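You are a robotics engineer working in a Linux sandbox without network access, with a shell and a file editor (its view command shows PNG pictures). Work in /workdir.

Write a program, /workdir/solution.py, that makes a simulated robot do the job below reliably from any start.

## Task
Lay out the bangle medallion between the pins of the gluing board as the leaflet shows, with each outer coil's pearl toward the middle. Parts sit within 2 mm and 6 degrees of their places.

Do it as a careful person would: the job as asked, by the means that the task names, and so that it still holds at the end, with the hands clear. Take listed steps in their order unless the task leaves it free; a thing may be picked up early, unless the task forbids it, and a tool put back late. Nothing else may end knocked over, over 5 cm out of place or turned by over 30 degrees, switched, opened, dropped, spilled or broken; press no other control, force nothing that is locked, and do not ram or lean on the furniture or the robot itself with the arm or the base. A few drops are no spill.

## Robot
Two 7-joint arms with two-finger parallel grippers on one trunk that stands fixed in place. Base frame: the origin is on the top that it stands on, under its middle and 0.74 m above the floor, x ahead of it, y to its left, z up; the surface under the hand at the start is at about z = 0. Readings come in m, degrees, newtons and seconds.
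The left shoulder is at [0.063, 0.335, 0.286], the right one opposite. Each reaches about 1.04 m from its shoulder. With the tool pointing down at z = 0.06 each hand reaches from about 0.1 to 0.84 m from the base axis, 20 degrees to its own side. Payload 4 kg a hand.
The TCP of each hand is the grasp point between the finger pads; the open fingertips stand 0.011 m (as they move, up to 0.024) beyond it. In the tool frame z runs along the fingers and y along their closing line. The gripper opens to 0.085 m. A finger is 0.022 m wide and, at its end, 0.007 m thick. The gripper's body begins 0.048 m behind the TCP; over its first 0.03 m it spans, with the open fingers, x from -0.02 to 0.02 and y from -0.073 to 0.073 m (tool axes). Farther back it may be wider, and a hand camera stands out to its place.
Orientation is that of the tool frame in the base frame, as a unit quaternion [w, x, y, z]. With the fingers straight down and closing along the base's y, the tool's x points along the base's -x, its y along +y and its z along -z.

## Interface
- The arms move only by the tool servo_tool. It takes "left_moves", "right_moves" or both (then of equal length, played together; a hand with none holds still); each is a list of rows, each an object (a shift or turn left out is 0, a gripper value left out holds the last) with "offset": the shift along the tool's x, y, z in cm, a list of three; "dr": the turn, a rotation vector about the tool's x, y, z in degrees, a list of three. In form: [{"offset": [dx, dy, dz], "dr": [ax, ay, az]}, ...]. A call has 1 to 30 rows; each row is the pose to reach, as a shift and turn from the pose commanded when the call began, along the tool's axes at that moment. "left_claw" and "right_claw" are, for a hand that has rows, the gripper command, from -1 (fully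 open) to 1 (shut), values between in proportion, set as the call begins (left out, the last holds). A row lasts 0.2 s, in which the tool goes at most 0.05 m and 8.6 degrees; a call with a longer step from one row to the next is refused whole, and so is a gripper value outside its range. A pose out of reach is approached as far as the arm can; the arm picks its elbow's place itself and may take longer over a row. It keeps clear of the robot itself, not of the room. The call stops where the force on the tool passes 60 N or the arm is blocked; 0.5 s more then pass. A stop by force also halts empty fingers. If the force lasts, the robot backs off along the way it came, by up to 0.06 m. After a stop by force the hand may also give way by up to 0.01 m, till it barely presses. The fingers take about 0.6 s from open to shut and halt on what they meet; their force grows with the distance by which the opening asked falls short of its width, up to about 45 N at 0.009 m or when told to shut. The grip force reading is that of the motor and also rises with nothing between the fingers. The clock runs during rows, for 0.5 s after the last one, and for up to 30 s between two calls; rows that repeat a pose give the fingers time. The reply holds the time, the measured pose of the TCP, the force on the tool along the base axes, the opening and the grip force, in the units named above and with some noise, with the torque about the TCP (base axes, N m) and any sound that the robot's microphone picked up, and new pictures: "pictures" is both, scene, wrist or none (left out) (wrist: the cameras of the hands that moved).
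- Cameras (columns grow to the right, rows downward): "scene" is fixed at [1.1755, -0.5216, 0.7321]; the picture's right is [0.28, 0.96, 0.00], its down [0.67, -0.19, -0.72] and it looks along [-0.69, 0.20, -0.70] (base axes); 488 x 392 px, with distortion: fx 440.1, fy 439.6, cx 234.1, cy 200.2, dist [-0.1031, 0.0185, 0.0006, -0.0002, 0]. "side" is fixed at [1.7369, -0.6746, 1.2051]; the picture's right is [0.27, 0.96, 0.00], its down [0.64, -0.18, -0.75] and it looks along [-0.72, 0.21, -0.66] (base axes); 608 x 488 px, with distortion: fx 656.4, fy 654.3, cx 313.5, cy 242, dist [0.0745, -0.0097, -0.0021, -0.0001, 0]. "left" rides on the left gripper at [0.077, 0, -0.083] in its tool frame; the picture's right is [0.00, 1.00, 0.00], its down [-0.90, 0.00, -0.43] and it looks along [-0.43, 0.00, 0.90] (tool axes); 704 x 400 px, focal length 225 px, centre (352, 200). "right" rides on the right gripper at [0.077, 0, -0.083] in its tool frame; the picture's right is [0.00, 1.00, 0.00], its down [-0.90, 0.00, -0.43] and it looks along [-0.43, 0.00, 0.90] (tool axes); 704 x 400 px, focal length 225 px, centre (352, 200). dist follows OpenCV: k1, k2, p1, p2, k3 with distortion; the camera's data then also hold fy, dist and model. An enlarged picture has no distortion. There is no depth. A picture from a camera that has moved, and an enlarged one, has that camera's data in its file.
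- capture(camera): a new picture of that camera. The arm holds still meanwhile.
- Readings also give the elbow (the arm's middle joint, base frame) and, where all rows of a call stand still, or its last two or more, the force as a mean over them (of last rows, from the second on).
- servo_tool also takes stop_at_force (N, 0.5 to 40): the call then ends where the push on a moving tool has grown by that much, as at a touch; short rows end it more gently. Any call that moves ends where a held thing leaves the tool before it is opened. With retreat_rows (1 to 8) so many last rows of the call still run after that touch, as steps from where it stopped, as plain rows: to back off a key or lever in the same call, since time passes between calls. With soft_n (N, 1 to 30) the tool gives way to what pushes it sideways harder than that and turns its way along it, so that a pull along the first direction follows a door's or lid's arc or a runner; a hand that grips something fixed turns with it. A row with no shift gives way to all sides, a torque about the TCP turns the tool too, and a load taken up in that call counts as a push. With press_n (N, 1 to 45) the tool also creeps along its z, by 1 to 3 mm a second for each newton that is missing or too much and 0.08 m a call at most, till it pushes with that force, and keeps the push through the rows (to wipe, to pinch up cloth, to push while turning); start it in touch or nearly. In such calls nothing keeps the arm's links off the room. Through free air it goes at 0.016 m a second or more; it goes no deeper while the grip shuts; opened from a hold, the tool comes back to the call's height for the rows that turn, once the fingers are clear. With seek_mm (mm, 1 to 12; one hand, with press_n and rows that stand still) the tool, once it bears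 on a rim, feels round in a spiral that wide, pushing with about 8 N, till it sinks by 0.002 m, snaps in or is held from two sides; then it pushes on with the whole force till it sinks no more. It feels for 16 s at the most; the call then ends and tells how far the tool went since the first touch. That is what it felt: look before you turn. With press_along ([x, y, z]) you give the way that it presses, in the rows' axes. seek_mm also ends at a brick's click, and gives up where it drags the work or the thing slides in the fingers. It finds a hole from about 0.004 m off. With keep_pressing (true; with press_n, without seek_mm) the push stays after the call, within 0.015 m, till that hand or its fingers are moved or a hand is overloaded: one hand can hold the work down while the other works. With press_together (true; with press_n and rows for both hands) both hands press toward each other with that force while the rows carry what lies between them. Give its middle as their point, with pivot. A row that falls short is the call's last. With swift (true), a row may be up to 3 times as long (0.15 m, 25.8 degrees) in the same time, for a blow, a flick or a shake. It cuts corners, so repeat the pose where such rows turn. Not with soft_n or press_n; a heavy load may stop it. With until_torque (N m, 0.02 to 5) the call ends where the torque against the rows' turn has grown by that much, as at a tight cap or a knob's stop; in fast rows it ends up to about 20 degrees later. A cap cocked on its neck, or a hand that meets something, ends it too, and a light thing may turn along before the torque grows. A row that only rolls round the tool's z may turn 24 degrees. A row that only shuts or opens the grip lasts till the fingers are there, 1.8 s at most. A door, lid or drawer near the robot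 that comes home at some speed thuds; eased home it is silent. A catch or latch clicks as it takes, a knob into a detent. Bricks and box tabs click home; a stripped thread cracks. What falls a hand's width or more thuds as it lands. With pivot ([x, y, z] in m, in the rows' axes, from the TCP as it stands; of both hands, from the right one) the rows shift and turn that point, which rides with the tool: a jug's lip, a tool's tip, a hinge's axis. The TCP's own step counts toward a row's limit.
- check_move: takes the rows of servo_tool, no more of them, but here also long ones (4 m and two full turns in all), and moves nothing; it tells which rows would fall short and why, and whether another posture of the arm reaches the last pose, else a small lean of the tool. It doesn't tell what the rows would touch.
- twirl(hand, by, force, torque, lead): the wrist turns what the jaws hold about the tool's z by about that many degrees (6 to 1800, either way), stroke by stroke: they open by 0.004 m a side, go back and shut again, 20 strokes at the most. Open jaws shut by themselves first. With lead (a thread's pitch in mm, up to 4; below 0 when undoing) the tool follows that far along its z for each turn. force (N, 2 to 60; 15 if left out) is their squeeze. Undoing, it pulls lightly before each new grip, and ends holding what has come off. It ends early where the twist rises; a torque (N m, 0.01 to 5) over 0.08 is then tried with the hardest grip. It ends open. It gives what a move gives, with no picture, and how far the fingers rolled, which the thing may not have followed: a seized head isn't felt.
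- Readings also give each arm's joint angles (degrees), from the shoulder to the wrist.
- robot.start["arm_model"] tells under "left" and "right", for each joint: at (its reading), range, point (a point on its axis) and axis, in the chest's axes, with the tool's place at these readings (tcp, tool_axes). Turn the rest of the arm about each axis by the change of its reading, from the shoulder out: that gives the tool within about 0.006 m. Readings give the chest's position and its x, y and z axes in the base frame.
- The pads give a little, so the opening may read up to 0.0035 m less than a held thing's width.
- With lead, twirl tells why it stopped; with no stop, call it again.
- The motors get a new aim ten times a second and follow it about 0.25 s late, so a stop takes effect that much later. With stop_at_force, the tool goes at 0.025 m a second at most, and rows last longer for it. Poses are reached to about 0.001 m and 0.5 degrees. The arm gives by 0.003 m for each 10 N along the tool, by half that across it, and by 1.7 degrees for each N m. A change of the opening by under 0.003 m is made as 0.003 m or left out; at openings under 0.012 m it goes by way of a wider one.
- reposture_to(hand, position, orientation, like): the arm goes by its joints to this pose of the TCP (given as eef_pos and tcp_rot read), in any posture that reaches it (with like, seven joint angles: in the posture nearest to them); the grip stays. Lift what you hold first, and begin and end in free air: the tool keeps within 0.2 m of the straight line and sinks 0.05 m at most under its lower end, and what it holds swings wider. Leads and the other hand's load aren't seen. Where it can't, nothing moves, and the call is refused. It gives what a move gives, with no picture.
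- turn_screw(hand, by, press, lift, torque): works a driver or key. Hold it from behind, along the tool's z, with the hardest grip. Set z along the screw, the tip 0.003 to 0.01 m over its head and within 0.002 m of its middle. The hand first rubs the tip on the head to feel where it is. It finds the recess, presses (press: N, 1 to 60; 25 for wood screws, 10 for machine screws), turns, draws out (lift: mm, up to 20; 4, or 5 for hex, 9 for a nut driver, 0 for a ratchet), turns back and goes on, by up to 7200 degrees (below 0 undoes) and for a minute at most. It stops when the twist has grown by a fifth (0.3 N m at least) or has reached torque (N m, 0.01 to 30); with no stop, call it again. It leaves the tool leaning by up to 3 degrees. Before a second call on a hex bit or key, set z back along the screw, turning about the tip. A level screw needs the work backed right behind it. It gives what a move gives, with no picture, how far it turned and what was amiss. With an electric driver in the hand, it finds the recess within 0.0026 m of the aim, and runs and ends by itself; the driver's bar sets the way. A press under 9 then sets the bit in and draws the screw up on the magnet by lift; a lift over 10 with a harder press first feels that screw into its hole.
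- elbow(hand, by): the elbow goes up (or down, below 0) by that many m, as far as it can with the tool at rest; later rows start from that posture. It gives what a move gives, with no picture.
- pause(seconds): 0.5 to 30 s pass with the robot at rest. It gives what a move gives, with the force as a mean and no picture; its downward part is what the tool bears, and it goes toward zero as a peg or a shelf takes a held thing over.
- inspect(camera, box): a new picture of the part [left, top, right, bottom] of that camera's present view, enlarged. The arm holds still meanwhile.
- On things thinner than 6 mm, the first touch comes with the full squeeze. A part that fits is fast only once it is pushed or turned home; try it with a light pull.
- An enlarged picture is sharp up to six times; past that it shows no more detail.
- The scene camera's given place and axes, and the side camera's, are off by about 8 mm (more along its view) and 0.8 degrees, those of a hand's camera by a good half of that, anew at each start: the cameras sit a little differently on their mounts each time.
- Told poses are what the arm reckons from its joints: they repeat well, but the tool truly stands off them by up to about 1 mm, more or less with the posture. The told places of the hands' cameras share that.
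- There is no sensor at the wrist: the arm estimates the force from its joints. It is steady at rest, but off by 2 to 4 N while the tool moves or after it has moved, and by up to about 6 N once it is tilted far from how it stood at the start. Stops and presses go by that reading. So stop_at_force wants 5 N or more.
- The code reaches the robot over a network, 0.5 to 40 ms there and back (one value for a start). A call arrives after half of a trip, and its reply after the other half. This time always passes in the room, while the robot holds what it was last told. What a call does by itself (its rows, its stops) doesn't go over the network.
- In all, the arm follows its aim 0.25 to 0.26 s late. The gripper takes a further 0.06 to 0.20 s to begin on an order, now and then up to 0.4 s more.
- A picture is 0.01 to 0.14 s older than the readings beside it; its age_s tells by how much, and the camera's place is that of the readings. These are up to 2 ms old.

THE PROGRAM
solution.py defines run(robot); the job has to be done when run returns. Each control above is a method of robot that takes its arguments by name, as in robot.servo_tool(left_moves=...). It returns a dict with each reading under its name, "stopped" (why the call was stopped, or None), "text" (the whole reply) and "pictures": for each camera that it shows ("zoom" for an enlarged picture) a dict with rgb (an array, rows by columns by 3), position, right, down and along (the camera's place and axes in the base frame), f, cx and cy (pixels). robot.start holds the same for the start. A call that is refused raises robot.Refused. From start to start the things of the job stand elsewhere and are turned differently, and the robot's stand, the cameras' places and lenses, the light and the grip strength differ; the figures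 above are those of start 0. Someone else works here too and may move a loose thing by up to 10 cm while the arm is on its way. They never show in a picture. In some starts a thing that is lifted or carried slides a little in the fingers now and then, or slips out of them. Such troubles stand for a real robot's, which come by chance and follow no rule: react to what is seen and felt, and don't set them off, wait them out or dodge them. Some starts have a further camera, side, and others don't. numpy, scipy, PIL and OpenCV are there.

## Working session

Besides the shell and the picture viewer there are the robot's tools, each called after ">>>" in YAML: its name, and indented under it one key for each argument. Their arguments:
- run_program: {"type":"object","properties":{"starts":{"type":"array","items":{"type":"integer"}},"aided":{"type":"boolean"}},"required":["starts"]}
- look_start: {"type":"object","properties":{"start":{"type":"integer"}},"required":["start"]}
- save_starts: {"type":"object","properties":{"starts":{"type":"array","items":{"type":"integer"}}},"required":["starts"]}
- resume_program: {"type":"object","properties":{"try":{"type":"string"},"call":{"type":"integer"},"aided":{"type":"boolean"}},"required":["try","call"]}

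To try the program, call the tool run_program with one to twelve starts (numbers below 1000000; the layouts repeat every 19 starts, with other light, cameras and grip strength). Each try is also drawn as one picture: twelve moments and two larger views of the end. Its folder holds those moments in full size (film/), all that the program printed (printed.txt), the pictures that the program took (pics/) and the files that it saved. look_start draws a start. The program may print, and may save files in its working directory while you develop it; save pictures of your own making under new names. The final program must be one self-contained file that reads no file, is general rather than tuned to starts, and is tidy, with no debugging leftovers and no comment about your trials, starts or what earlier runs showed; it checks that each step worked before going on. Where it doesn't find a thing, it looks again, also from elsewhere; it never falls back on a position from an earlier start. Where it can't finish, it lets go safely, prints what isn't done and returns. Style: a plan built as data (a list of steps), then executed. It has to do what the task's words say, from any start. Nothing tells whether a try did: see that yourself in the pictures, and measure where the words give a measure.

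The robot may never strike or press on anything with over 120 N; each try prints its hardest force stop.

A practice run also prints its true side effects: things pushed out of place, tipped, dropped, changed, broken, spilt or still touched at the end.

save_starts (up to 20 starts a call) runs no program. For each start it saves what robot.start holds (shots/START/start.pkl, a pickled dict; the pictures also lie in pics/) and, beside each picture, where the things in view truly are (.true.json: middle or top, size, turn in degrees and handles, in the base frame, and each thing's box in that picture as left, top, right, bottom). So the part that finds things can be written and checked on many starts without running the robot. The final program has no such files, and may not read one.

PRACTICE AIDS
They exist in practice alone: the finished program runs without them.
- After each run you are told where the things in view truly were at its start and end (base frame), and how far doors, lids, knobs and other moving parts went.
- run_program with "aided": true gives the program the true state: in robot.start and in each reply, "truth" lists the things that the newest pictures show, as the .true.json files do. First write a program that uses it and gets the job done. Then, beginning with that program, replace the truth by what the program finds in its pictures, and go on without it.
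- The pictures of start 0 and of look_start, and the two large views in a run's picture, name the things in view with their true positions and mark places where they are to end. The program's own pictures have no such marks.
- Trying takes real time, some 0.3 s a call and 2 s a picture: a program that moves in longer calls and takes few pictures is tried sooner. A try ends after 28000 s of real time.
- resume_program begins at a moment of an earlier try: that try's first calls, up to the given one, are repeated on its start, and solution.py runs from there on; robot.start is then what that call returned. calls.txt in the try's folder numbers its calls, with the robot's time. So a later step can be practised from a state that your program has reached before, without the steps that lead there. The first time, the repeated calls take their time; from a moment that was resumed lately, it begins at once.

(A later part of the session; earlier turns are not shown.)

```bash
cd /workdir && cat src/80_job.py
```

```text
# ---------------------------------------------------------------- the work

class Job:
    def __init__(self, robot):
        self.robot = robot
        self.arm = self.board = self.leaflet = None
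        self.rests, self.stands, self.loose, self.laid, self.mistaken = [], [], [], [], []
        self.held = None    # a Part whose frame is given in the tool's
        self.grips = []     # the tool poses at which the present step has taken hold so far

    # ------------------------------------------------------------ getting ready

    def prepare(self):
        """Find the board, give the work to the nearer arm, calibrate its camera and survey the table."""
        pictures = self.robot.start["pictures"].values()
        guesses = sorted((spot_board(View(picture), (400, 0), 900, 2.0) for picture in pictures), key=lambda g: -g[0])
        arms = [Arm(self.robot, side) for side in ("left", "right")]
        for _, self.board in guesses:
            self.arm, idle = sorted(arms, key=lambda arm: length(arm.shoulder - origin(self.board)))
            try:
                idle.park()
                self.arm.lift(LOOK_HEIGHT)
                self.arm.move(tool_pose([*origin(self.board)[:2], LOOK_HEIGHT], self.outward() + 90))
                self.seek_board()
                self.calibrate()
                return self.survey()
            except Setback as setback:
                print(f"Getting ready: {setback}.")
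        raise Setback("the work can't be made out")

    def outward(self):
        return bearing(origin(self.board) - self.arm.shoulder)

    def seek_board(self):
        for twist in (90, 270):
            self.travel(self.arm.viewpoint(origin(self.board), 330, self.outward() + twist, ahead=12), opening=WIDEST)
            score, board = spot_board(self.arm.look(), origin(self.board), 300, 1.0)
            if score > (0.3 if self.laid else 0.55):
                self.board = board
                return
        raise Setback("the gluing board isn't in sight")

    def look_over_board(self):
        """Measure the board's place from above, seeking it first if it has been moved."""
        for _ in range(2):
            found = refit_board(self.look_down_at(self.board, 110), self.board, 8)
            if found.count > 90:
                self.board = level(origin(found.frame), yaw_of(found.frame))
                return
            self.seek_board()
        raise Setback("the board's marks can't be made out")

    def calibrate(self):
        """Look at the board from all round to learn how the camera sits on the hand."""
        arm, sightings = self.arm, []
        for twist, tilt in ((90, 0), (135, -25), (180, 0), (225, 20), (270, 0)):
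            arm.move(arm.viewpoint(origin(self.board), 200, self.outward() + twist, tilt, 10))
            view = arm.look(origin(self.board), 85)
            found = refit_board(view, self.board, 8)
            if found.count > 120:
                sightings.append((view.told, inverse(view.camera) @ found.frame))
                arm.mount, self.board = solve_mount(sightings)
                colour = np.nanmedian(view.colours(apply(found.frame, lattice(*[np.arange(-20, 21, 4)] * 2, [0]))[None])[0], 0)
                arm.cast = arm.cast + colour - colour.mean() - CREAM
        if len(sightings) < 4:
            raise Setback("the board's marks can't be made out")

    def survey(self):
        """Map the leaflet, the holders and the loose parts from above the board."""
        arm, middle, views, points = self.arm, origin(self.board) * [1, 1, 0], [], []
        arm.move(raised(arm.tool, 30), pace=15, opening=WIDEST)
        for twist, shifts in ((270, (-1, 1)), (90, (1, -1))):
            heading, pair = self.outward() + twist, []
            for shift in shifts:
                aside = shift * toward(self.outward())
                self.travel(arm.viewpoint(middle + 50 * aside, 400, heading))
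                pair.append(arm.look())
                views.append(arm.look(middle + 200 * aside + 130 * toward(heading), 210))
            points.append(stereo_points(*pair))
        if self.leaflet is None:
            points = np.vstack(points)
            self.leaflet = find_leaflet(points[length(points[:, :2] - middle[:2]) < WORK_HALF + 100])
        self.take_stock(views)

    def take_stock(self, views):
        self.loose, self.rests = [part for part in self.loose if part.traced], []
        screen = self.relief(0)
        for kind in dict.fromkeys(step.kind for step in PLAN):
            missing = (sum(step.kind is kind and step not in self.laid for step in PLAN)
                       - sum(part.kind is kind for part in self.loose))
            finds = [(score + 0.15 * (height == BOARD_HEIGHT), frame, view)
                     for view in views for height in kind.levels if missing > 0
                     for score, frame in spot(view, kind, level([*origin(self.board)[:2], height]), WORK_HALF, 1.25)]
            for _, frame, view in sorted(finds, key=lambda find: -find[0]):
                sight = np.linspace(origin(frame) + 25 * Z, origin(view.camera), 40)
                if (missing and self.may_lie(frame) and self.is_new(kind, frame, 12) and screen.gap(np.eye(4), sight) > 0
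                        and all(other.kind is not kind or apart(other.frame, frame) > 10 for other in self.mistaken)):
                    missing -= 1
                    self.note(Part(kind, frame), view)
        self.loose.sort(key=lambda part: apart(part.frame, self.board))

    def may_lie(self, frame):
        """Whether a frame has the board's height just where it is over the board."""
        local = origin(inverse(self.board) @ frame)
        return (np.abs(local[:2]) < BOARD_HALF).all() == (origin(frame)[2] > BOARD_HEIGHT - 1)

    def is_new(self, kind, frame, doubt):
        """Whether a part there would be none of those known."""
        loose = [part.frame for part in self.loose if part.kind is kind]
        laid = [self.board @ step.seat for step in self.laid if step.kind is kind or (step.kind, kind) == (CENTRE, COIL)]
        return (all(apart(frame, other) > 0.7 * kind.radius + 12 for other in loose)
                and all(apart(frame, other) > doubt or origin(frame - other)[2] > 2 for other in laid))

    def note(self, part, view):
        """Enter a loose part, and the holder that it lies on."""
        self.loose.insert(0, part)
        if part.kind is PEARL and abs(origin(part.frame)[2] - STAND_HEIGHT) < 2:
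            self.stands = [level([*origin(part.frame)[:2], 0])]
        rest = find_rest(view, part.frame) if part.kind is BANGLE else None
        if rest is not None:
            self.rests = [other for other in self.rests if apart(other, rest) > 40] + [rest]

    def relief(self, margin, without=None):
        relief = Relief(origin(self.board), margin)
        relief.add_block(self.board, BOARD_HALF, 0)
        relief.add_post(pose(self.arm.shoulder), 70, 0)
        for x, y, radius, height in PINS:
            relief.add_post(self.board @ pose((x, y, 0)), radius, height)
        for stand in self.stands:
            relief.add_post(stand, 14, STAND_HEIGHT)
        for rest in self.rests:
            relief.add_block(rest, (60, 25), 7)
            for side in (-1, 1):
                relief.add_block(rest @ pose(17 * side * Y), (60, 3), REST_HEIGHT)
        for part in self.loose + [Part(step.kind, self.board @ step.seat) for step in self.laid]:
            for radius, height in part.kind.body if part is not without else ():
                relief.add_post(part.frame, radius, height)
        if self.leaflet is not None:
            relief.add_leaflet(*self.leaflet)
        return relief

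    # ------------------------------------------------------------ moving about

    def travel(self, goal, **options):
        """Move through free air, by way of another pose if something stands in the straight way."""
        arm, start, relief = self.arm, self.arm.tool, self.relief(2)
        widths = (arm.opening, options.get("opening", arm.opening))
        skin = hand_skin(min(widths), max(widths))
        if self.held:
            skin = np.vstack([skin, apply(self.held.frame, circle(self.held.kind.radius, 16).points)])
        room = min(6, relief.gap(start, skin) - 1, relief.gap(goal, skin) - 1)

        def clear(first, second):
            poses = arm.path(first, second, 10)
            return arm.spans(poses[:-1]).all() and relief.gap(poses, skin).min() > room

        pace = 25 if self.held else 40
        if not clear(start, goal):
            straight = arm.path(start, goal, 10)
            shifts = pose(lattice(*[np.arange(-150, 151, 50)] * 2, (0, 25, 70, 150)))
            stops = np.concatenate([shifts @ end for end in (start, straight[len(straight) // 2], goal)])
            detours = length(origin(stops - start)) + length(origin(stops - goal)) + origin(stops)[:, 2]
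            usable = arm.spans(stops) & (relief.gap(stops, skin) > room)
            stop = next((stop for stop in stops[usable][np.argsort(detours[usable])]
                         if clear(start, stop) and clear(stop, goal)), None)
            if stop is None:
                raise Setback("there is no clear way")
            arm.move(stop, pace)
        arm.move(goal, pace, **options)

    def look_down_at(self, frame, radius):
        """A close picture from as nearly above as the arm and the room allow."""
        arm = self.arm
        heading, tilt, distance = lattice(np.arange(0, 360, 10), np.arange(-50, 21, 10), (165, 200, 250, 320)).T
        tools = arm.viewpoint(origin(frame), distance, heading, tilt, np.clip(-tilt, 3, 30))
        cost = arm.strain(tools) + distance / 25 + np.abs(arm.twist_of(tools) - arm.twist_of(arm.tool)) / 60
        cost[self.relief(4).gap(tools, hand_skin(30, WIDEST)) < 15] = np.inf
        if np.isinf(cost.min()):
            raise Setback("there is no place to look from")
        self.travel(tools[cost.argmin()], opening=WIDEST)
        return arm.look(origin(frame), radius)

    def hover(self, tool):
        """The pose straight above at which the hand and its load pass over the work."""
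        lowest = apply(tool, hand_skin(0, 0))[:, 2].min()
        if self.held:
            lowest = min(lowest, origin(tool @ self.held.frame)[2])
        return raised(tool, max(CARRY_HEIGHT - lowest, 12))

    # ------------------------------------------------------------ choosing poses

    def releases(self, step, held, relief):
        """The tool poses that leave a part held like this on its seat, and their costs."""
        seats = self.board @ step.seat @ about(Z, np.arange(0, 360, 360 if step.keyed else 7.5))
        tools = seats @ inverse(held)[..., None, :, :]
        skin = hand_skin(step.kind.width, step.kind.width + RELEASE_ROOM)
        drop = np.maximum(1.0 - relief.gap(tools, skin), 0.4)
        tools = raised(tools, drop)
        return tools, np.where(drop < LONGEST_DROP, self.arm.strain(tools) + drop / 2, np.inf)

    def choose_grip(self, step, part):
        """The tool pose that takes the part best, given where it has to go."""
        kind = part.kind
        heading, tilt, depth = lattice(np.arange(0, 360, 5), np.arange(-55, 31, 5), (0.5, 0.75, 1, 1.4, 1.8)).T
        depth, sine, cosine = depth * kind.bite, np.sin(np.radians(np.abs(tilt))), np.cos(np.radians(tilt))
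        from_side = np.minimum(depth / (sine + 1e-6) / 2, PAD_HALF)
        from_tip = (depth - from_side * sine) / cosine
        contact = np.column_stack([np.sign(tilt) * (PAD_HALF - from_side), 0 * tilt, fingertip(kind.width) - from_tip])
        tools = tool_pose(origin(part.frame @ pose(kind.waist * Z)), heading, tilt) @ pose(-contact)
        bite = np.minimum(from_side, from_tip) / kind.bite
        cost = self.arm.strain(tools) + 12 * np.abs(bite - 1) + 200 * np.maximum(0.75 - bite, 0)
        cost += np.abs(self.arm.twist_of(tools) - self.arm.twist_of(self.arm.tool)) / 120
        cost += 60 * np.abs(tools[:, :3, 1] @ part.frame[:3, 2])
        for earlier in self.grips:
            cost += 8 * (apart(tools, earlier) < 30) * (np.abs(wrapped(heading - heading_of(earlier))) < 20)
        usable = np.isfinite(cost) & np.isfinite(self.arm.strain(raised(tools, 40))) & (kind.waist - depth >= kind.lowest)
        tools, cost = tools[usable], cost[usable]
        skin = hand_skin(kind.width, kind.width + APPROACH_ROOM)
        for margin, penalty in ((0.8, np.inf), (2, 5), (5, 3)):
            cost[self.relief(margin, part).gap(tools, skin) < 0.5] += penalty
            tools, cost = tools[np.isfinite(cost)], cost[np.isfinite(cost)]
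        relief, best = self.relief(1, part), (np.inf, None)
        for index in np.argsort(cost):
            if cost[index] >= best[0]:
                break
            total = cost[index] + self.releases(step, inverse(tools[index]) @ part.frame, relief)[1].min()
            if total < best[0]:
                best = (total, tools[index])
        if best[1] is None:
            raise Setback("the fingers can't get at it")
        return best[1]

    def choose_release(self, step):
        tools, cost = self.releases(step, self.held.frame, self.relief(1))
        cost = cost + np.abs(self.arm.twist_of(tools) - self.arm.twist_of(self.arm.tool)) / 60
        if np.isinf(cost.min()):
            raise Setback("it can't be set down as it is held")
        return tools[cost.argmin()]

    # ------------------------------------------------------------ one step

    def make_out(self, view, kind, near, doubt):
        """A loose part of this kind near a frame, at whatever height and lean it lies; or None."""
        guesses = [level([*origin(near)[:2], height]) for height in kind.levels]
        guesses = [near] + [guess for guess in guesses if self.may_lie(guess)]
        if kind is COIL:
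            guesses += list(guesses[-1] @ TUMBLES)
        best = None
        for guess in guesses:
            found = locate(view, kind, guess, doubt)
            if found and self.is_new(kind, found.frame, 3) and (best is None or found.count > best.count):
                best = found
                if best.share > 0.93:
                    break
        return best and Part(kind, best.frame, traced=True)

    def find(self, kind):
        """A loose part of this kind, seen from close by."""
        for surveys in range(4):
            if surveys:
                self.survey()
            for hint in [part for part in self.loose if part.kind is kind][:None if surveys else 1]:
                view = self.look_down_at(hint.frame, kind.radius + 22)
                self.loose.remove(hint)
                part = self.make_out(view, kind, hint.frame, 14)
                if part:
                    self.note(part, view)
                    return part
                if surveys:
                    self.mistaken.append(hint)
        self.mistaken = []
        raise Setback(f"no loose {kind.name} is in sight")

    def behold(self, kind, frame):
        """The part at about that frame, seen from where the hand is; or None."""
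        return locate(self.arm.look(origin(frame @ pose(kind.waist * Z)), kind.radius + 8), kind, frame)

    def pick(self, step, part):
        arm, kind = self.arm, part.kind
        for _ in range(3):
            grip, planned = self.choose_grip(step, part), part.frame
            self.travel(self.hover(grip), opening=kind.width + APPROACH_ROOM)
            found = self.behold(kind, planned)
            if not found:
                raise Setback("it is no longer where it was")
            part.frame = steadied(found.frame, planned)
            if length(origin(part.frame - planned)) < 2.5 and length(turn_of(inverse(planned) @ part.frame)) < 5:
                break
        self.grips.append(pose(origin(part.frame - planned)) @ grip)
        if not arm.lower(self.grips[-1]):
            raise Setback("the fingers met something")
        arm.set_opening(kind.width - kind.squeeze)
        if not arm.holds:
            raise Setback("the fingers closed on nothing")
        self.held = Part(kind, inverse(arm.tool) @ part.frame)
        self.loose.remove(part)
        arm.move(self.hover(arm.aim), pace=10)

    def check_hold(self):
        """See how the part sits in the fingers now."""
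        frame = self.arm.tool @ self.held.frame
        found = self.behold(self.held.kind, frame) if self.arm.holds else None
        if not found:
            raise Setback("it isn't to be seen in the fingers")
        self.held.frame = inverse(self.arm.tool) @ steadied(found.frame, frame)

    def check_board(self):
        """Measure the board's place anew in this posture of the arm."""
        view = self.arm.look(np.append(origin(self.arm.tool)[:2], BOARD_HEIGHT), 75)
        found = fit([view], board_curves(view, self.board), self.board, (1.5, 0.7, 0.15, 0.7), (2.5, 1.5, 1, 0.7))
        if found.count < 25:
            raise Setback("the board isn't where it was")
        self.board = level(origin(found.frame), yaw_of(found.frame))

    def place(self, step):
        arm = self.arm
        self.travel(self.hover(self.choose_release(step)))
        self.check_board()
        for _ in range(5):
            self.check_hold()
            goal = self.choose_release(step)
            height, turn = origin(arm.tool - goal)[2], length(turn_of(inverse(goal) @ arm.tool))
            if height < 1.5 and apart(arm.tool, goal) < 1.5 and turn < 2 and arm.settle(goal):
                break
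            if height < 7:
                arm.move(raised(arm.aim, 10 - height), pace=10)
            arm.move(raised(goal, 10), pace=10)
            arm.settle(raised(goal, 10))
            if not arm.lower(goal):
                arm.move(raised(arm.tool, 8), pace=10)
        else:
            raise Setback("it doesn't go down between the pins")
        self.let_go()

    def let_go(self):
        self.arm.set_opening(self.held.kind.width + RELEASE_ROOM)
        self.held = None
        self.arm.move(self.hover(self.arm.aim), pace=8)

    def verify(self, step, allowed):
        """Look whether the part lies on its seat; if it doesn't, it counts as loose again."""
        seat, kind = self.board @ step.seat, step.kind
        found = self.behold(kind, seat)
        if found and seated(step, seat, found.frame, allowed):
            return
        if step in self.laid:
            self.laid.remove(step)
        view = self.look_down_at(seat, kind.radius + 22)
        self.check_board()
        part = self.make_out(view, kind, seat, 12)
        if part and seated(step, self.board @ step.seat, part.frame, 0.85):
            self.laid.append(step)
            return
        self.loose.insert(0, part or Part(kind, seat, traced=True))
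        raise Setback("it doesn't lie on its seat")

    def recover(self):
        """Get the hand up and empty after a setback."""
        arm, held = self.arm, self.held
        if held and not arm.holds:
            self.held = None
            below = level(origin(arm.tool @ held.frame) * [1, 1, 0])
            self.loose.insert(0, Part(held.kind, raised(below, 0 if self.may_lie(below) else BOARD_HEIGHT), traced=True))
        arm.move(self.hover(arm.aim), pace=10)
        if self.held:
            self.travel(self.hover(self.grips[-1]))
            arm.lower(raised(self.grips[-1], 0.5))
            self.loose.insert(0, Part(held.kind, arm.tool @ held.frame, traced=True))
            self.let_go()

    def work(self, step):
        """Carry out a step, starting it afresh after each setback."""
        self.grips = []
        for attempt in range(ATTEMPTS):
            try:
                if attempt:
                    self.recover()
                if attempt > 1:
                    self.look_over_board()
                    self.survey()
                self.pick(step, self.find(step.kind))
                self.place(step)
                self.laid.append(step)
                return self.verify(step, 0.55)
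            except (Setback, self.robot.Refused) as setback:
                print(f"{step.name}: {setback}.")
        raise Setback(f"the {step.name} can't be laid")

    def review(self):
        """Look over the finished work; what isn't on its seat is taken off the list of laid parts."""
        self.look_over_board()
        for step in PLAN:
            try:
                if not step.covered:
                    self.verify(step, 0.85)
            except Setback as setback:
                print(f"{step.name}: {setback}.")

    def retire(self):
        """Let go of what is held and take the hand clear of the work."""
        try:
            self.recover()
            self.travel(tool_pose([*origin(self.board)[:2], 200], self.outward() + 180), opening=WIDEST)
        except (Setback, self.robot.Refused) as setback:
            print(f"The hand can't be taken clear: {setback}.")


def steadied(frame, earlier):
    """A part's new frame, but with its earlier turn where the change is within what pictures can tell."""
    turn = yaw_of(inverse(earlier) @ frame)
    return frame @ about(Z, -turn) if abs(turn) < 3.5 else frame


def seated(step, seat, frame, allowed):
    """Whether a part lies on its seat, within that share of the tolerances."""
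    miss = inverse(seat) @ frame
    turn = max(lean_of(miss), abs(yaw_of(miss)) * step.keyed)
    return (length(origin(miss)[:2]) < allowed * TOLERANCE[0] + 0.2 and abs(origin(miss)[2]) < 1.5
            and turn < allowed * TOLERANCE[1])


def run(robot):
    job = Job(robot)
    try:
        job.prepare()
        for _ in range(3):
            for step in PLAN:
                if step not in job.laid:
                    job.work(step)
            job.review()
            if len(job.laid) == len(PLAN):
                break
    except (Setback, robot.Refused) as setback:
        print(f"Stopping: {setback}.")
    job.retire()
    missing = [step.name for step in PLAN if step not in job.laid]
    print(f"Not done: {', '.join(missing)}." if missing else "The medallion is laid out.")
```

```bash
cd /workdir && cat dev/hook.py dev/tr.sh dev/show.py dev/env.py dev/build.sh
```

```text
# ---- development hooks (not part of the final program)
import pickle as _pickle, time as _time, sys as _sys, traceback as _tb
_LOG=[]; _TXT=[]; _J=[None]; _STEP=['']; _TRUTH=[None]; _QUIET=[0]; _SETTLE=[]
_NAMES={'centre piece':'pink centre piece','coil':'pearl coil','bangle':'thin bangle','pearl':'loose pearl','hanging ring':'hanging ring','pompom':'tight pompom'}
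class _Proxy:
    def __init__(s,r): s._r=r; s.n=0
    def __getattr__(s,k):
        f=getattr(s._r,k)
        if k in ('servo_tool','inspect','capture'):
            def g(**kw):
                s.n+=1; r=f(**kw)
                if k!='servo_tool': _TRUTH[0]=r.get('truth')
                return r
            return g
        return f
def _say(*a): _TXT.append(' '.join(str(x) for x in a))
def _six(T): return np.r_[origin(T),turn_of(T)].round(2)
def _hd(a,T): return 'p%s h%.0f tw%.0f lean%.0f wr%.0f'%(origin(T).round(1),wrapped(heading_of(T)),a.twist_of(T),lean_of(T),length(a.wrist_of(T)))
def _things():
    t=_TRUTH[0]
    return (t.get('things',[]) if isinstance(t,dict) else t) or []
def _vs(kind,fr):
    c=[t for t in _things() if t['name']==_NAMES[kind.name] or (kind is PEARL and 'pearl' in t['name'] and 'coil' not in t['name'] and 'stand' not in t['name'])]
    if not c: return ''
    t=min(c,key=lambda t:length(1000*np.array(t['centre'])-origin(fr)))
    return 'TRUTH d%s z%.0f'%((origin(fr)[:2]-1000*np.array(t['centre'][:2])).round(1),origin(fr)[2]-1000*t['foot_top_z'][0])+(' dyaw %.1f'%wrapped(yaw_of(fr)-180-t['yaw']) if kind is COIL else '')+(' tilt %s'%t['tilt'] if t['tilt'] else '')
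_look=Arm.look
def _logged(self,centre=None,radius=0.0):
    v=_look(self,centre,radius); f=_sys._getframe(1); j=_J[0]
    if f.f_code.co_name=='behold': f=f.f_back
    v.index=len(_LOG)
    _LOG.append(dict(tag=f.f_code.co_name,step=_STEP[0],told=v.told,focal=v.focal,middle=v.middle,mount=v.mount,cast=self.cast,png=cv2.imencode('.jpg',v.rgb,[1,98])[1],tool=self.tool,opening=self.opening,centre=centre,side=self.side,time=self.reply['time'],q=self.reading('joint angles'),board=j and j.board,fits=[],held=j and j.held and j.held.frame,truth=_things()))
    _say('  view',v.index,f.f_code.co_name,'c%d t%.0f'%(self.robot.n,self.reply['time']),_hd(self,self.tool),'q',self.reading('joint angles').round().astype(int),'F',self.reading('wrist_force'),'op %.1f/%.0f'%(self.opening,self.reading('gripper_force')))
    return v
Arm.look=_logged
_locate=locate
def locate(view,kind,guess,*a,**k):
    r=_locate(view,kind,guess,*a,**k)
    _LOG[view.index]['fits'].append(dict(kind=kind.name,guess=guess,frame=r and r.frame,share=r and r.share))
    if r or not _QUIET[0]: _say('    locate',kind.name,*(('at',origin(r.frame).round(1),'yaw %.1f lean %.1f'%(yaw_of(r.frame),lean_of(r.frame)),'moved',origin(r.frame-guess).round(1),'%.1f'%wrapped(yaw_of(r.frame)-yaw_of(guess)),'share %.2f/%d'%(r.share,r.count),_vs(kind,r.frame)) if r else ('NONE',)))
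    return r
_fit=fit
def fit(*a):
    r=_fit(*a)
    if _sys._getframe(1).f_code.co_name=='check_board': _say('    board',origin(r.frame).round(2),'%.2f'%yaw_of(r.frame),'share %.2f/%d'%(r.share,r.count))
    return r
_refit=refit_board
def refit_board(*a):
    r=_refit(*a); _say('    refit',origin(r.frame).round(2),'%.2f'%yaw_of(r.frame),'share %.2f/%d'%(r.share,r.count)); return r
def _wrap(cls,name,after,quiet=0):
    f=getattr(cls,name)
    def g(self,*a,**k):
        t=_time.process_time(); _QUIET[0]+=quiet
        try: r=f(self,*a,**k)
        except Setback as e: _say('!!',name,e); raise
        finally: _QUIET[0]-=quiet
        after(self,r,a,_time.process_time()-t); return r
    g.__name__=name; setattr(cls,name,g)
_wrap(Job,'choose_grip',lambda j,r,a,t:_say('  grip',_hd(j.arm,r),'held',origin(inverse(r)@a[1].frame).round(1),'cpu %.1f'%t))
_wrap(Job,'make_out',lambda j,r,a,t:_say('    made out',r and _six(r.frame),'cpu %.1f'%t),1)
_wrap(Job,'check_hold',lambda j,r,a,t:_say('    held',origin(j.held.frame).round(1)))
_wrap(Job,'calibrate',lambda j,r,a,t:_say('mount',_six(j.arm.mount),'board',origin(j.board).round(2),'%.2f'%yaw_of(j.board),'cast',j.arm.cast))
_wrap(Job,'survey',lambda j,r,a,t:_say('survey cpu %.1f'%t,' '.join('%s(%d,%d,%d)'%(p.kind.name[:2],*origin(p.frame).round()) for p in j.loose),'leaflet',j.leaflet and (_six(j.leaflet[0]).round(),round(j.leaflet[1])),'rests',len(j.rests)))
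_wrap(Job,'recover',lambda j,r,a,t:_say('  recovered'))
_wrap(Job,'pick',lambda j,r,a,t:_say('    picked op %.1f/%.0f'%(j.arm.opening,j.arm.reading('gripper_force')),origin(j.held.frame).round(1)))
_wrap(Job,'place',lambda j,r,a,t:None)
_wrap(Job,'find',lambda j,r,a,t:None)
_wrap(Arm,'lower',lambda m,r,a,t:_say('    lower',r,'err',origin(m.tool-a[0]).round(1),'F',m.reading('wrist_force')))
_follow=Arm.follow
def _fl(self,poses,opening=None,**o):
    before=self.tool; r=_follow(self,poses,opening,**o)
    _SETTLE.append((before,poses[-1],self.tool,len(poses),_sys._getframe(2).f_code.co_name,self.reading('joint angles')))
    if not r: _say('    STOPPED',self.reply['stopped'],_hd(self,self.tool),'goal',_hd(self,poses[-1]),'q',self.reading('joint angles').round(),'F',self.reading('wrist_force'))
    return r
Arm.follow=_fl
_seated=seated
def seated(step,seat,frame,al):
    r=_seated(step,seat,frame,al); m=inverse(seat)@frame; _say('  seated',step.name,r,origin(m).round(1),'lean %.1f'%lean_of(m),'yaw %.1f'%yaw_of(m) if step.keyed else ''); return r
_work=Job.work
def _l(self,step):
    _STEP[0]=step.name; _say('==',step.name); return _work(self,step)
Job.work=_l
_review=Job.review
def _r(self):
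    _STEP[0]='review'; _say('== review'); return _review(self)
Job.review=_r
_init=Job.__init__
def _i(self,*a): _J[0]=self; _init(self,*a)
Job.__init__=_i
_run=run
def run(robot):
    np.set_printoptions(precision=2,suppress=True,linewidth=250)
    t=_time.time(); del _LOG[:],_TXT[:],_SETTLE[:]
    try: _run(_Proxy(robot))
    except Exception: _say(_tb.format_exc()); print(_tb.format_exc()[-600:])
    finally:
        _pickle.dump(_LOG,open('views.pkl','wb')); _pickle.dump(_SETTLE,open('moves.pkl','wb')); open('trace.txt','w').write('\n'.join(_TXT)+'\n'); print('real %.0f s, %d pictures'%(_time.time()-t,len(_LOG)))
#!/bin/bash
# tr.sh run: short trace
grep -v -E '^  view .*(survey|calibrate|seek_board|check_board)|refit|recovered|made out|^    held' /workdir/runs/$1/trace.txt | sed -E 's/ q \[[^]]*\]//; s/ +/ /g; s/\[ /[/g; s/ \]/]/g; s/locate [a-z ]* at/ L/; s/share //; s/TRUTH/T/; s/\. / /g; s/\.\]/]/g; s/look_down_at/down/; s/check_hold/hold/; s/ wr[0-9]+//' | cut -c1-${W:-170}
from env import *
V=views(sys.argv[1]); ims=[];lab=[]
K={k.name:k for k in (CENTRE,COIL,BANGLE,PEARL,RING,POMPOM)}
for a in sys.argv[2:]:
    i=int(a.rstrip('o')); v=V[i]; im=v.rgb
    if a.endswith('o'):
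        fs=[f for f in v.e['fits'] if f['frame'] is not None]
        if fs: f=max(fs,key=lambda f:f['share']); im=overlay(v,K[f['kind']].curves,f['frame'])
        elif v.e['fits']: f=v.e['fits'][0]; im=overlay(v,K[f['kind']].curves,f['guess'],(255,0,0))
        else: im=overlay(v,board_curves(v,v.e['board']),v.e['board'])
    ims.append(im); lab.append(f'{i} {v.tag}')
sheet(ims,'a.png',2,lab)
import sys,time,pickle,json,glob
for _f in sorted(glob.glob('/workdir/src/*.py')): exec(compile(open(_f).read(),_f,'exec'))
from ut import load,sheet
np.set_printoptions(precision=2,suppress=True,linewidth=170)
def six(T): return np.r_[origin(T),turn_of(T)]
def overlay(view,curves,frame,col=(0,255,255),im=None):
    im=view.rgb.copy() if im is None else im
    for c in curves:
        P=apply(frame,c.points); P=P+c.swell*unit(np.cross(c.tangents@frame[:3,:3].T,origin(view.camera)-P))
        for u in view.pixels(P): cv2.circle(im,tuple(int(x) for x in np.rint(u*8)),8,col,-1,cv2.LINE_AA,3)
    return im
def views(run):
    d='/workdir/runs/'+run
    out=[]
    for e in pickle.load(open(d+'/views.pkl','rb')):
        t=e['told']; v=View(dict(rgb=cv2.imdecode(e['png'],1),position=origin(t)/1000,right=t[:3,0],down=t[:3,1],along=t[:3,2],f=e['focal'][0],cx=e['middle'][0],cy=e['middle'][1]),e['mount'],e['cast'])
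        v.e=e; v.tag=e['tag']; out.append(v)
    return out
def truth(s):
    T={}
    for f in sorted(glob.glob(f'/workdir/shots/{s%19}/pics/*.true.json')):
        for t in json.load(open(f))['things']: T[(t['name'],tuple(t['centre']))]=t
    return [(t['name'],1000*np.array(t['centre']),t['yaw']) for t in T.values()]
#!/bin/bash
# build.sh final | dev [extra.py]
cd /workdir
if [ "$1" = final ]; then cat src/*.py > solution.py; else cat src/*.py $2 dev/hook.py > solution.py; fi
python -m py_compile solution.py && wc -l solution.py
```

```bash
cd /workdir && cat runs/013_start1/printed.txt | head -40; cat runs/013_start1/trace.txt | cut -c1-220 | head -150
```

```text
coil 1: it doesn't lie on its seat.
coil 1: it isn't to be seen in the fingers.
coil 5: it doesn't lie on its seat.
coil 8: it doesn't lie on its seat.
bangle 1: it doesn't lie on its seat.
bangle 1: the fingers can't get at it.
bangle 1: the fingers can't get at it.
bangle 1: the fingers can't get at it.
bangle 1: the fingers can't get at it.
bangle 1: the fingers can't get at it.
Stopping: the bangle 1 can't be laid.
Not done: bangle 1, bangle 2, bangle 3, pearl, hanging ring, pompom.
real 328 s, 161 pictures
  view 0 seek_board c5 t8 p[ 493.3 -442.1  257.2] h75 tw89 lean0 wr529 q [ -8  21  10  89  -4  70 -87] F [-0.9  0.8 -0.3] op 85.3/0
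  view 1 calibrate c7 t11 p[ 504.8 -414.4  131.9] h75 tw85 lean0 wr481 q [ -5  31   9 100  -6  50 -89] F [-0.3  1.9  1.8] op 85.3/0
    refit [ 494.11 -451.21   23.89] -134.43 share 0.82/379
  view 2 calibrate c9 t13 p[ 450.2 -374.9  103.3] h120 tw107 lean25 wr347 q [  29   27   23  127   37   22 -103] F [-3.3 -1.   3.4] op 85.3/0
    refit [ 494.52 -451.98   19.  ] -134.46 share 0.77/408
  view 3 calibrate c11 t16 p[ 454.7 -439.1  132. ] h165 tw180 lean0 wr439 q [-38  30 -32 108  21  48 -19] F [0.1 1.4 0.1] op 85.3/0
    refit [ 497.17 -450.11   18.25] -134.69 share 0.84/437
  view 4 calibrate c13 t19 p[ 496.8 -449.7  139.2] h-150 tw217 lean20 wr551 q [-27  46 -35  83  34  79  14] F [-0.8  1.4  0.3] op 85.3/0
    refit [ 496.33 -449.3    17.66] -134.85 share 0.73/358
  view 5 calibrate c15 t22 p[ 486.5 -489.5  132. ] h-105 tw275 lean0 wr482 q [-53  43 -54  98  39  60  61] F [0.2 0.7 0.7] op 85.3/0
    refit [ 496.45 -450.65   17.42] -135.06 share 0.83/391
mount [-2.99 -1.14  6.88 -0.07  0.16  0.64] board [ 496.87 -449.67   17.36] -135.00 cast [ 0.01 -0.02  0.01]
  view 6 survey c18 t24 p[ 429.2 -511.   317.8] h-105 tw281 lean0 wr533 q [-69  26 -66  87  24  82  78] F [0.2 2.3 0.5] op 85.3/0
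  view 7 survey c19 t24 p[ 429.2 -511.   317.8] h-105 tw281 lean0 wr533 q [-69  26 -66  87  24  82  78] F [0.2 2.3 0.5] op 85.3/0
  view 8 survey c21 t26 p[ 525.7 -537.4  317.1] h-104 tw279 lean0 wr614 q [-52  39 -59  66  32  91  76] F [0.2 1.4 0. ] op 85.3/0
  view 9 survey c22 t26 p[ 525.7 -537.4  317.1] h-104 tw279 lean0 wr614 q [-52  39 -59  66  32  91  76] F [0.2 1.4 0. ] op 85.3/0
  view 10 survey c24 t33 p[ 565.3 -387.5  316.1] h75 tw81 lean0 wr614 q [ -16   29  -17   67    8   85 -104] F [-0.4 -0.2  1.2] op 85.3/0
  view 11 survey c25 t33 p[ 565.3 -387.5  316.1] h75 tw81 lean0 wr614 q [ -16   29  -17   67    8   85 -104] F [-0.4 -0.2  1.2] op 85.3/0
  view 12 survey c27 t34 p[ 468.1 -362.8  316.7] h75 tw79 lean0 wr534 q [ -18   15  -18   88    5   78 -104] F [ 1.2  0.2 -0.3] op 85.3/0
  view 13 survey c28 t34 p[ 468.1 -362.8  316.7] h75 tw79 lean0 wr534 q [ -18   15  -18   88    5   78 -104] F [ 1.2  0.2 -0.3] op 85.3/0
survey cpu 10.7 co(562,-565,0) co(626,-522,0) pe(469,-291,12) co(657,-470,0) co(624,-340,0) ha(388,-317,0) co(517,-626,0) po(306,-405,0) co(623,-605,0) co(679,-565,0) co(732,-457,0) ce(472,-196,0) ba(282,-306,16) ba(348,
== centre piece
  view 14 look_down_at c30 t48 p[ 438.3 -136.4   81.7] h120 tw92 lean0 wr440 q [   9   36  -26  108   24   41 -109] F [-0.1 -0.9  1.1] op 85.3/0
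    locate centre piece at [ 471.6 -197.2   -0.2] yaw -0.0 lean 0.0 moved [-0.3 -1.3 -0.2] -0.0 share 1.00/120 TRUTH d[0.6 0.8] z-0
    made out [ 471.56 -197.22   -0.22   -0.     -0.     -0.  ] cpu 0.3
  grip p[ 471.6 -197.2   27.2] h125 tw107 lean0 wr439 held [ 0.   0.  27.5] cpu 0.4
  view 15 pick c32 t50 p[ 471.3 -196.7   72.6] h125 tw106 lean0 wr446 q [ -1  38 -28 107  26  41 -97] F [-0.6 -0.4  2.1] op 42.4/0
    locate centre piece at [ 471.4 -197.2   -0.1] yaw -0.0 lean 0.0 moved [-0.1 -0.   0.1] 0.0 share 1.00/120 TRUTH d[0.4 0.8] z-0
    lower True err [-0.2  0.  -0.4] F [0.3 1.  2. ]
    picked op 29.6/16 [ 0.4 -0.1 28.1]
  view 16 check_board c38 t59 p[ 496.8 -449.9   76.3] h95 tw110 lean0 wr463 q [-29  38 -21 103  20  42 -87] F [-1.5  0.8  0.1] op 29.6/16
    board [ 496.48 -449.63   17.32] -135.00 share 0.52/252
  view 17 check_hold c39 t59 p[ 496.8 -449.9   76.3] h95 tw110 lean0 wr463 q [-29  38 -21 103  20  42 -87] F [-1.5  0.8  0.1] op 29.6/16
    locate centre piece at [ 497.1 -449.2   49.1] yaw -29.7 lean 0.2 moved [0.1 1.2 0.9] -0.0 share 0.72/86 TRUTH d[0.1 1.8] z0
    held [-0.8 -0.2 27.2]
    lower True err [-0.1 -0.1  0.4] F [-0.2 -0.2  2.5]
  view 18 check_hold c46 t66 p[ 496.2 -450.5   45.3] h95 tw110 lean0 wr457 q [-29  42 -20 104  22  38 -89] F [-0.2 -0.2  2.5] op 29.6/16
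    locate centre piece at [ 496.5 -449.8   17.9] yaw -30.1 lean 0.3 moved [-0.  -0.2 -0.3] 0.0 share 0.63/76 TRUTH d[0.5 1.2] z-0 tilt 1
    held [-0.5 -0.2 27.5]
  view 19 verify c49 t69 p[ 496.6 -450.3   73.3] h95 tw109 lean0 wr462 q [-30  39 -21 103  20  42 -88] F [ 0.1  0.6 -1.2] op 34.9/0
    locate centre piece at [ 496.3 -450.4   18. ] yaw -135.0 lean 0.0 moved [-0.2 -0.8  0.7] -0.0 share 0.76/91 TRUTH d[0.3 0.6] z0
  seated centre piece True [0.7 0.4 0.7] lean 0.0 
== coil 1
  view 20 look_down_at c51 t71 p[ 562.  -495.9   81.3] h90 tw108 lean0 wr539 q [-30  45 -21  86  18  52 -86] F [-1.1 -0.3  0.5] op 85.3/0
    locate coil at [ 564.7 -562.8    0.3] yaw -101.8 lean 0.0 moved [2.8 1.9 0.3] -101.8 share 1.00/124 TRUTH d[0.7 2.2] z0 dyaw 0.2
    made out [ 564.68 -562.77    0.25   -0.     -0.   -101.78] cpu 0.1
  grip p[ 564.7 -562.8   28.2] h85 tw109 lean0 wr558 held [ 0.   0.  27.9] cpu 0.8
  view 21 pick c53 t73 p[ 564.9 -562.8   72.2] h85 tw109 lean0 wr564 q [-35  49 -18  80  17  54 -82] F [-0.7  2.9  0.2] op 42.8/0
    locate coil at [ 565.4 -562.9    0.6] yaw -102.0 lean 0.0 moved [ 0.7 -0.1  0.4] -0.2 share 0.99/123 TRUTH d[1.4 2.1] z1 dyaw -0.0
    lower True err [ 0.2 -0.3 -0.6] F [-2.   0.6  1.4]
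    picked op 29.2/18 [-0.3  0.1 27.4]
  view 22 check_board c59 t83 p[ 461.4 -484.6   75.7] h-128 tw252 lean0 wr442 q [-56  49 -56 106  51  54  28] F [-0.2 -1.6  1.1] op 29.2/18
    board [ 496.46 -449.15   17.66] -134.96 share 0.55/194
  view 23 check_hold c60 t83 p[ 461.4 -484.6   75.7] h-128 tw252 lean0 wr442 q [-56  49 -56 106  51  54  28] F [-0.2 -1.6  1.1] op 29.2/18
    locate coil at [ 462.5 -482.4   47.1] yaw 47.6 lean 0.2 moved [ 1.3  2.5 -1.2] 2.5 share 0.86/107 TRUTH d[0.5 0.6] z0 dyaw 1.6 tilt 1
    held [ 2.4 -0.5 28.6]
    lower True err [-0.2  0.  -0.1] F [-0.5  1.8  2.1]
  view 24 check_hold c63 t85 p[ 460.4 -486.    55.5] h-128 tw252 lean0 wr435 q [-55  50 -54 108  53  51  26] F [-0.5  1.8  2.1] op 29.2/18
    locate coil at [ 461.6 -484.3   27.2] yaw 47.5 lean 0.2 moved [-0.  -0.4  0.3] 2.5 share 0.89/110 TRUTH d[0.6 0.7] z0 dyaw 1.5
    held [ 2.1 -0.2 28.3]
  view 25 verify c66 t88 p[ 460.4 -485.5   73. ] h-128 tw252 lean0 wr439 q [-56  49 -55 107  51  53  27] F [ 1.4  1.  -1.3] op 35.3/0
    locate coil at [ 461.6 -484.5   18.1] yaw 51.3 lean 0.0 moved [-0.2 -0.6  0.4] 6.3 share 0.97/120 TRUTH d[0.6 0.5] z0 dyaw 0.3
  seated coil 1 False [-0.6 -0.3  0.4] lean 0.0 yaw 6.3
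  view 26 look_down_at c68 t90 p[ 409.8 -527.6   99.7] h-140 tw249 lean0 wr419 q [-66  43 -57 111  46  53  26] F [ 0.9 -0.4  1.7] op 85.3/0
  view 27 check_board c69 t90 p[ 409.8 -527.6   99.7] h-140 tw249 lean0 wr419 q [-66  43 -57 111  46  53  26] F [ 0.9 -0.4  1.7] op 85.3/0
    board [ 497.13 -449.6    17.32] -135.01 share 0.74/101
    locate coil at [ 461.4 -484.7   18.2] yaw 50.3 lean 0.0 moved [-0.3 -0.8  0.5] 5.2 share 1.00/124 TRUTH d[0.4 0.3] z0 dyaw -0.7
    made out [ 461.42 -484.71   18.17   -0.     -0.     50.29] cpu 0.1
  seated coil 1 False [-1.   0.4  0.8] lean 0.0 yaw 5.3
  recovered
  view 28 look_down_at c72 t92 p[ 409.1 -528.4   99.5] h-140 tw249 lean0 wr419 q [-66  43 -57 111  46  53  26] F [0.1 0.3 0.4] op 85.3/0
    locate coil at [ 461.4 -484.6   18.6] yaw 50.3 lean 0.0 moved [-0.1  0.1  0.4] 0.0 share 1.00/124 TRUTH d[0.4 0.4] z1 dyaw -0.7
    made out [ 461.36 -484.62   18.55   -0.     -0.     50.29] cpu 0.1
  grip p[ 464.8 -481.2   47.3] h-135 tw231 lean25 wr504 held [ 7.8  0.  28.1] cpu 0.4
  view 29 pick c74 t94 p[ 465.3 -481.    74.5] h-135 tw231 lean25 wr509 q [-32  53 -43  93  50  77  14] F [-2.5  0.9  1.8] op 42.4/0
    locate coil at [ 462.1 -484.3   18. ] yaw 51.3 lean 0.0 moved [ 0.8  0.3 -0.6] 1.0 share 0.74/92 TRUTH d[1.1 0.7] z-0 dyaw 0.3
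    lower True err [ 0.1 -0.2 -0.5] F [-0.2  0.8  2.5]
    picked op 28.3/19 [ 7.8 -0.4 27.7]
  view 30 check_board c80 t99 p[ 466.1 -481.2   76.6] h-140 tw227 lean25 wr516 q [-32  53 -42  91  48  77  11] F [-0.7 -0.2  1.2] op 28.3/19
    board [ 497.   -449.82   17.68] -135.04 share 0.50/181
  view 31 check_hold c81 t99 p[ 466.1 -481.2   76.6] h-140 tw227 lean25 wr516 q [-32  53 -42  91  48  77  11] F [-0.7 -0.2  1.2] op 28.3/19
    locate coil NONE
!! check_hold it isn't to be seen in the fingers
!! place it isn't to be seen in the fingers
    lower True err [ 0.  -0.3  0.1] F [ 0.2 -0.4  3. ]
  recovered
  view 32 look_down_at c89 t108 p[ 438.5 -484.    99.6] h-150 tw231 lean0 wr426 q [-57  42 -54 110  44  52  11] F [-0.5  1.4  0.1] op 85.3/0
    refit [ 497.11 -449.62   17.58] -134.99 share 0.61/274
  view 33 survey c92 t111 p[ 429.5 -512.1  317.5] h-105 tw281 lean0 wr536 q [-73  36 -82  86  35  89  67] F [-0.8  2.1 -0.8] op 85.3/0
  view 34 survey c93 t111 p[ 429.5 -512.1  317.5] h-105 tw281 lean0 wr536 q [-73  36 -82  86  35  89  67] F [-0.8  2.1 -0.8] op 85.3/0
  view 35 survey c95 t112 p[ 527.2 -536.5  315.3] h-105 tw278 lean1 wr615 q [-55  44 -71  66  41  96  70] F [-1.1  0.6 -0.1] op 85.3/0
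  view 36 survey c96 t112 p[ 527.2 -536.5  315.3] h-105 tw278 lean1 wr615 q [-55  44 -71  66  41  96  70] F [-1.1  0.6 -0.1] op 85.3/0
  view 37 survey c98 t118 p[ 566.1 -388.1  317.4] h75 tw81 lean0 wr613 q [ -22   30  -28   67   14   85 -108] F [-1.3 -0.1 -0.2] op 85.3/0
  view 38 survey c99 t118 p[ 566.1 -388.1  317.4] h75 tw81 lean0 wr613 q [ -22   30  -28   67   14   85 -108] F [-1.3 -0.1 -0.2] op 85.3/0
  view 39 survey c101 t119 p[ 467.4 -363.4  317. ] h75 tw79 lean0 wr532 q [ -28   16  -32   88    9   78 -108] F [1.2 0.6 0.3] op 85.3/0
  view 40 survey c102 t119 p[ 467.4 -363.4  317. ] h75 tw79 lean0 wr532 q [ -28   16  -32   88    9   78 -108] F [1.2 0.6 0.3] op 85.3/0
survey cpu 8.9 co(462,-484,19) co(626,-522,0) co(657,-470,0) pe(467,-291,12) co(623,-340,0) ha(387,-317,0) co(517,-627,0) co(622,-603,0) po(305,-402,0) co(681,-566,0) co(733,-457,0) ba(281,-307,16) ba(347,-235,16) ba(216
  view 41 look_down_at c104 t129 p[ 473.5 -417.1   99.6] h80 tw91 lean1 wr444 q [ -30   34  -26  107   21   44 -108] F [0.1 1.2 1.4] op 85.3/0
    locate coil at [ 461.3 -484.5   18.1] yaw 44.1 lean 0.2 moved [-0.8 -0.3 -0.8] -6.3 share 0.99/123 TRUTH d[-0.7  0.5] z0 dyaw -0.9
    made out [ 461.29 -484.49   18.1     0.14    0.12   44.07] cpu 0.1
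  grip p[ 464.7 -481.1   46.9] h45 tw51 lean25 wr504 held [-7.7  0.  28.1] cpu 0.4
  view 42 pick c106 t132 p[ 465.  -480.7   74.2] h45 tw51 lean25 wr506 q [ -10   44   -4   94   25   61 -145] F [-0.9  1.2  1.8] op 42.4/0
    locate coil at [ 461.7 -484.2   17.5] yaw 44.3 lean 0.2 moved [ 0.4  0.3 -0.6] 0.2 share 1.00/124 TRUTH d[-0.3  0.8] z-0 dyaw -0.7
    lower True err [0.2 0.1 0.3] F [-1.3  0.6  2.6]
    picked op 28.3/19 [-7.9  0.  28.7]
  view 43 check_board c112 t138 p[ 465.7 -481.3   77.3] h46 tw52 lean25 wr504 q [  -9   43   -4   95   26   60 -145] F [-0.3  1.6  1.2] op 28.3/18
    board [ 496.78 -449.62   17.4 ] -134.92 share 0.40/146
  view 44 check_hold c113 t138 p[ 465.7 -481.3   77.3] h46 tw52 lean25 wr504 q [  -9   43   -4   95   26   60 -145] F [-0.3  1.6  1.2] op 28.3/18
    locate coil at [ 462.4 -484.1   48.2] yaw 44.8 lean 0.4 moved [-0.1  0.8  0.3] -0.3 share 0.95/118 TRUTH d[-0.6  0.9] z0 dyaw -1.2 tilt 1
    held [-8.3  0.7 28.2]
    lower True err [ 0.3  0.3 -0.2] F [-2.7 -0.2  3.2]
  view 45 check_hold c120 t144 p[ 465.9 -481.4   46.7] h46 tw52 lean25 wr502 q [  -9   47   -3   95   26   57 -146] F [-2.7 -0.2  3.2] op 28.3/19
    locate coil at [ 462.5 -484.2   17.7] yaw 46.6 lean 0.1 moved [ 0.1 -0.2  0.1] 1.5 share 0.97/120 TRUTH d[-0.5  0.8] z-0 dyaw 0.6
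    held [-8.2  0.5 28.2]
  view 46 verify c123 t147 p[ 465.5 -481.3   75.2] h46 tw52 lean25 wr505 q [ -10   44   -5   95   26   61 -145] F [-0.5  0.1 -0.6] op 34.9/0
    locate coil at [ 462.3 -484.1   17.8] yaw 45.3 lean 0.0 moved [0.2 0.3 0.4] 0.2 share 1.00/124 TRUTH d[-0.7  0.9] z-0 dyaw -0.7
  seated coil 1 True [0.4 0.1 0.4] lean 0.0 yaw 0.2
== coil 2
  view 47 look_down_at c125 t149 p[ 638.7 -454.    81.9] h80 tw92 lean0 wr602 q [ -23   53  -23   70   21   61 -102] F [-0.1  0.8 -0.4] op 85.3/0
    locate coil at [ 626.6 -520.6   -0.3] yaw 47.8 lean 0.0 moved [ 0.8  1.6 -0.3] 47.8 share 0.99/123 TRUTH d[0.6 0.4] z-0 dyaw -2.2
    made out [ 626.62 -520.56   -0.27   -0.     -0.     47.76] cpu 0.1
  grip p[ 626.6 -520.6   27.7] h85 tw103 lean0 wr600 held [-0.  -0.  27.9] cpu 0.7
  view 48 pick c127 t151 p[ 626.4 -520.5   72.4] h85 tw103 lean0 wr604 q [-31  54 -25  70  23  61 -91] F [-0.2  0.2  1.2] op 43.3/0
    locate coil at [ 626.  -521.2    0. ] yaw 49.0 lean 0.0 moved [-0.6 -0.7  0.3] 1.2 share 0.98/122 TRUTH d[ 0.  -0.2] z0 dyaw -1.0
    lower True err [-0.   0.4  0. ] F [ 0.2 -1.   2.5]
    picked op 28.3/16 [ 0.3  0.4 29. ]
  view 49 check_board c134 t160 p[ 496.4 -498.    76.8] h128 tw148 lean0 wr478 q [-44  44 -37  99  34  49 -61] F [1.1 0.9 0.5] op 28.3/17
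    board [ 496.53 -449.62   16.93] -135.00 share 0.49/238
  view 50 check_hold c135 t160 p[ 496.4 -498.    76.8] h128 tw148 lean0 wr478 q [-44  44 -37  99  34  49 -61] F [1.1 0.9 0.5] op 28.3/17
    locate coil at [ 496.4 -498.1   47.4] yaw 90.2 lean 0.1 moved [ 0.1  0.4 -0.4] -0.0 share 0.91/113 TRUTH d[0.4 0.9] z-1 dyaw -1.8
    held [ 0.1  0.1 29.4]
    lower True err [ 0.3  0.2 -0.2] F [-0.2  0.4  1.8]
  view 51 check_hold c141 t164 p[ 496.9 -498.4   54.7] h127 tw148 lean0 wr475 q [-43  46 -35 100  35  46 -62] F [-0.2  0.4  1.8] op 28.3/17
    locate coil at [ 496.3 -498.1   25.4] yaw 90.4 lean 0.2 moved [-0.5  0.4  0.1] 0.2 share 0.90/111 TRUTH d[0.3 0.9] z-1 dyaw -1.6
    held [-0.5  0.2 29.3]
  view 52 verify c148 t170 p[ 497.4 -499.2   72.8] h127 tw147 lean0 wr479 q [-44  44 -36  99  34  48 -61] F [-1.2  1.3 -1.1] op 34.9/0
    locate coil at [ 498.1 -499.4   18.1] yaw 90.2 lean 0.0 moved [ 1.5 -0.7  1.2] 0.2 share 0.99/123 TRUTH d[1.1 0.6] z0 dyaw -0.8
  seated coil 2 False [-0.7 -1.5  1.2] lean 0.0 yaw 0.2
  view 53 look_down_at c150 t172 p[ 452.  -446.5   98.6] h130 tw146 lean0 wr426 q [-44  36 -40 110  32  45 -64] F [0.3 1.4 1.2] op 85.3/0
  view 54 check_board c151 t172 p[ 452.  -446.5   98.6] h130 tw146 lean0 wr426 q [-44  36 -40 110  32  45 -64] F [0.3 1.4 1.2] op 85.3/0
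    board [ 497.01 -449.64   17.63] -134.98 share 0.62/263
    locate coil at [ 497.9 -499.4   17.9] yaw 89.5 lean 0.0 moved [ 1.3 -0.7  1. ] -0.5 share 0.99/123 TRUTH d[0.9 0.6] z-0 dyaw -1.5
    made out [ 497.87 -499.43   17.89   -0.     -0.     89.5 ] cpu 0.1
  seated coil 2 True [-0.7 -0.8  0.3] lean 0.0 yaw -0.5
== coil 3
  view 55 look_down_at c153 t174 p[ 605.2 -425.6   81.7] h140 tw149 lean0 wr564 q [-30  52 -39  80  35  60 -55] F [-1.4 -0.5  0.4] op 85.3/0
    locate coil at [ 657.5 -467.2    0.3] yaw -26.0 lean 0.0 moved [0.4 2.4 0.3] -26.0 share 1.00/124 TRUTH d[-0.5  1.8] z0 dyaw -0.0
    made out [ 657.5  -467.2     0.33   -0.     -0.    -26.01] cpu 0.1
  grip p[ 657.5 -467.2   28.3] h90 tw102 lean0 wr616 held [ 0.  -0.  27.9] cpu 0.7
  view 56 pick c155 t176 p[ 657.2 -467.1   73. ] h90 tw103 lean0 wr622 q [-25  57 -26  65  24  64 -91] F [0.  1.8 0.3] op 43.3/0
```

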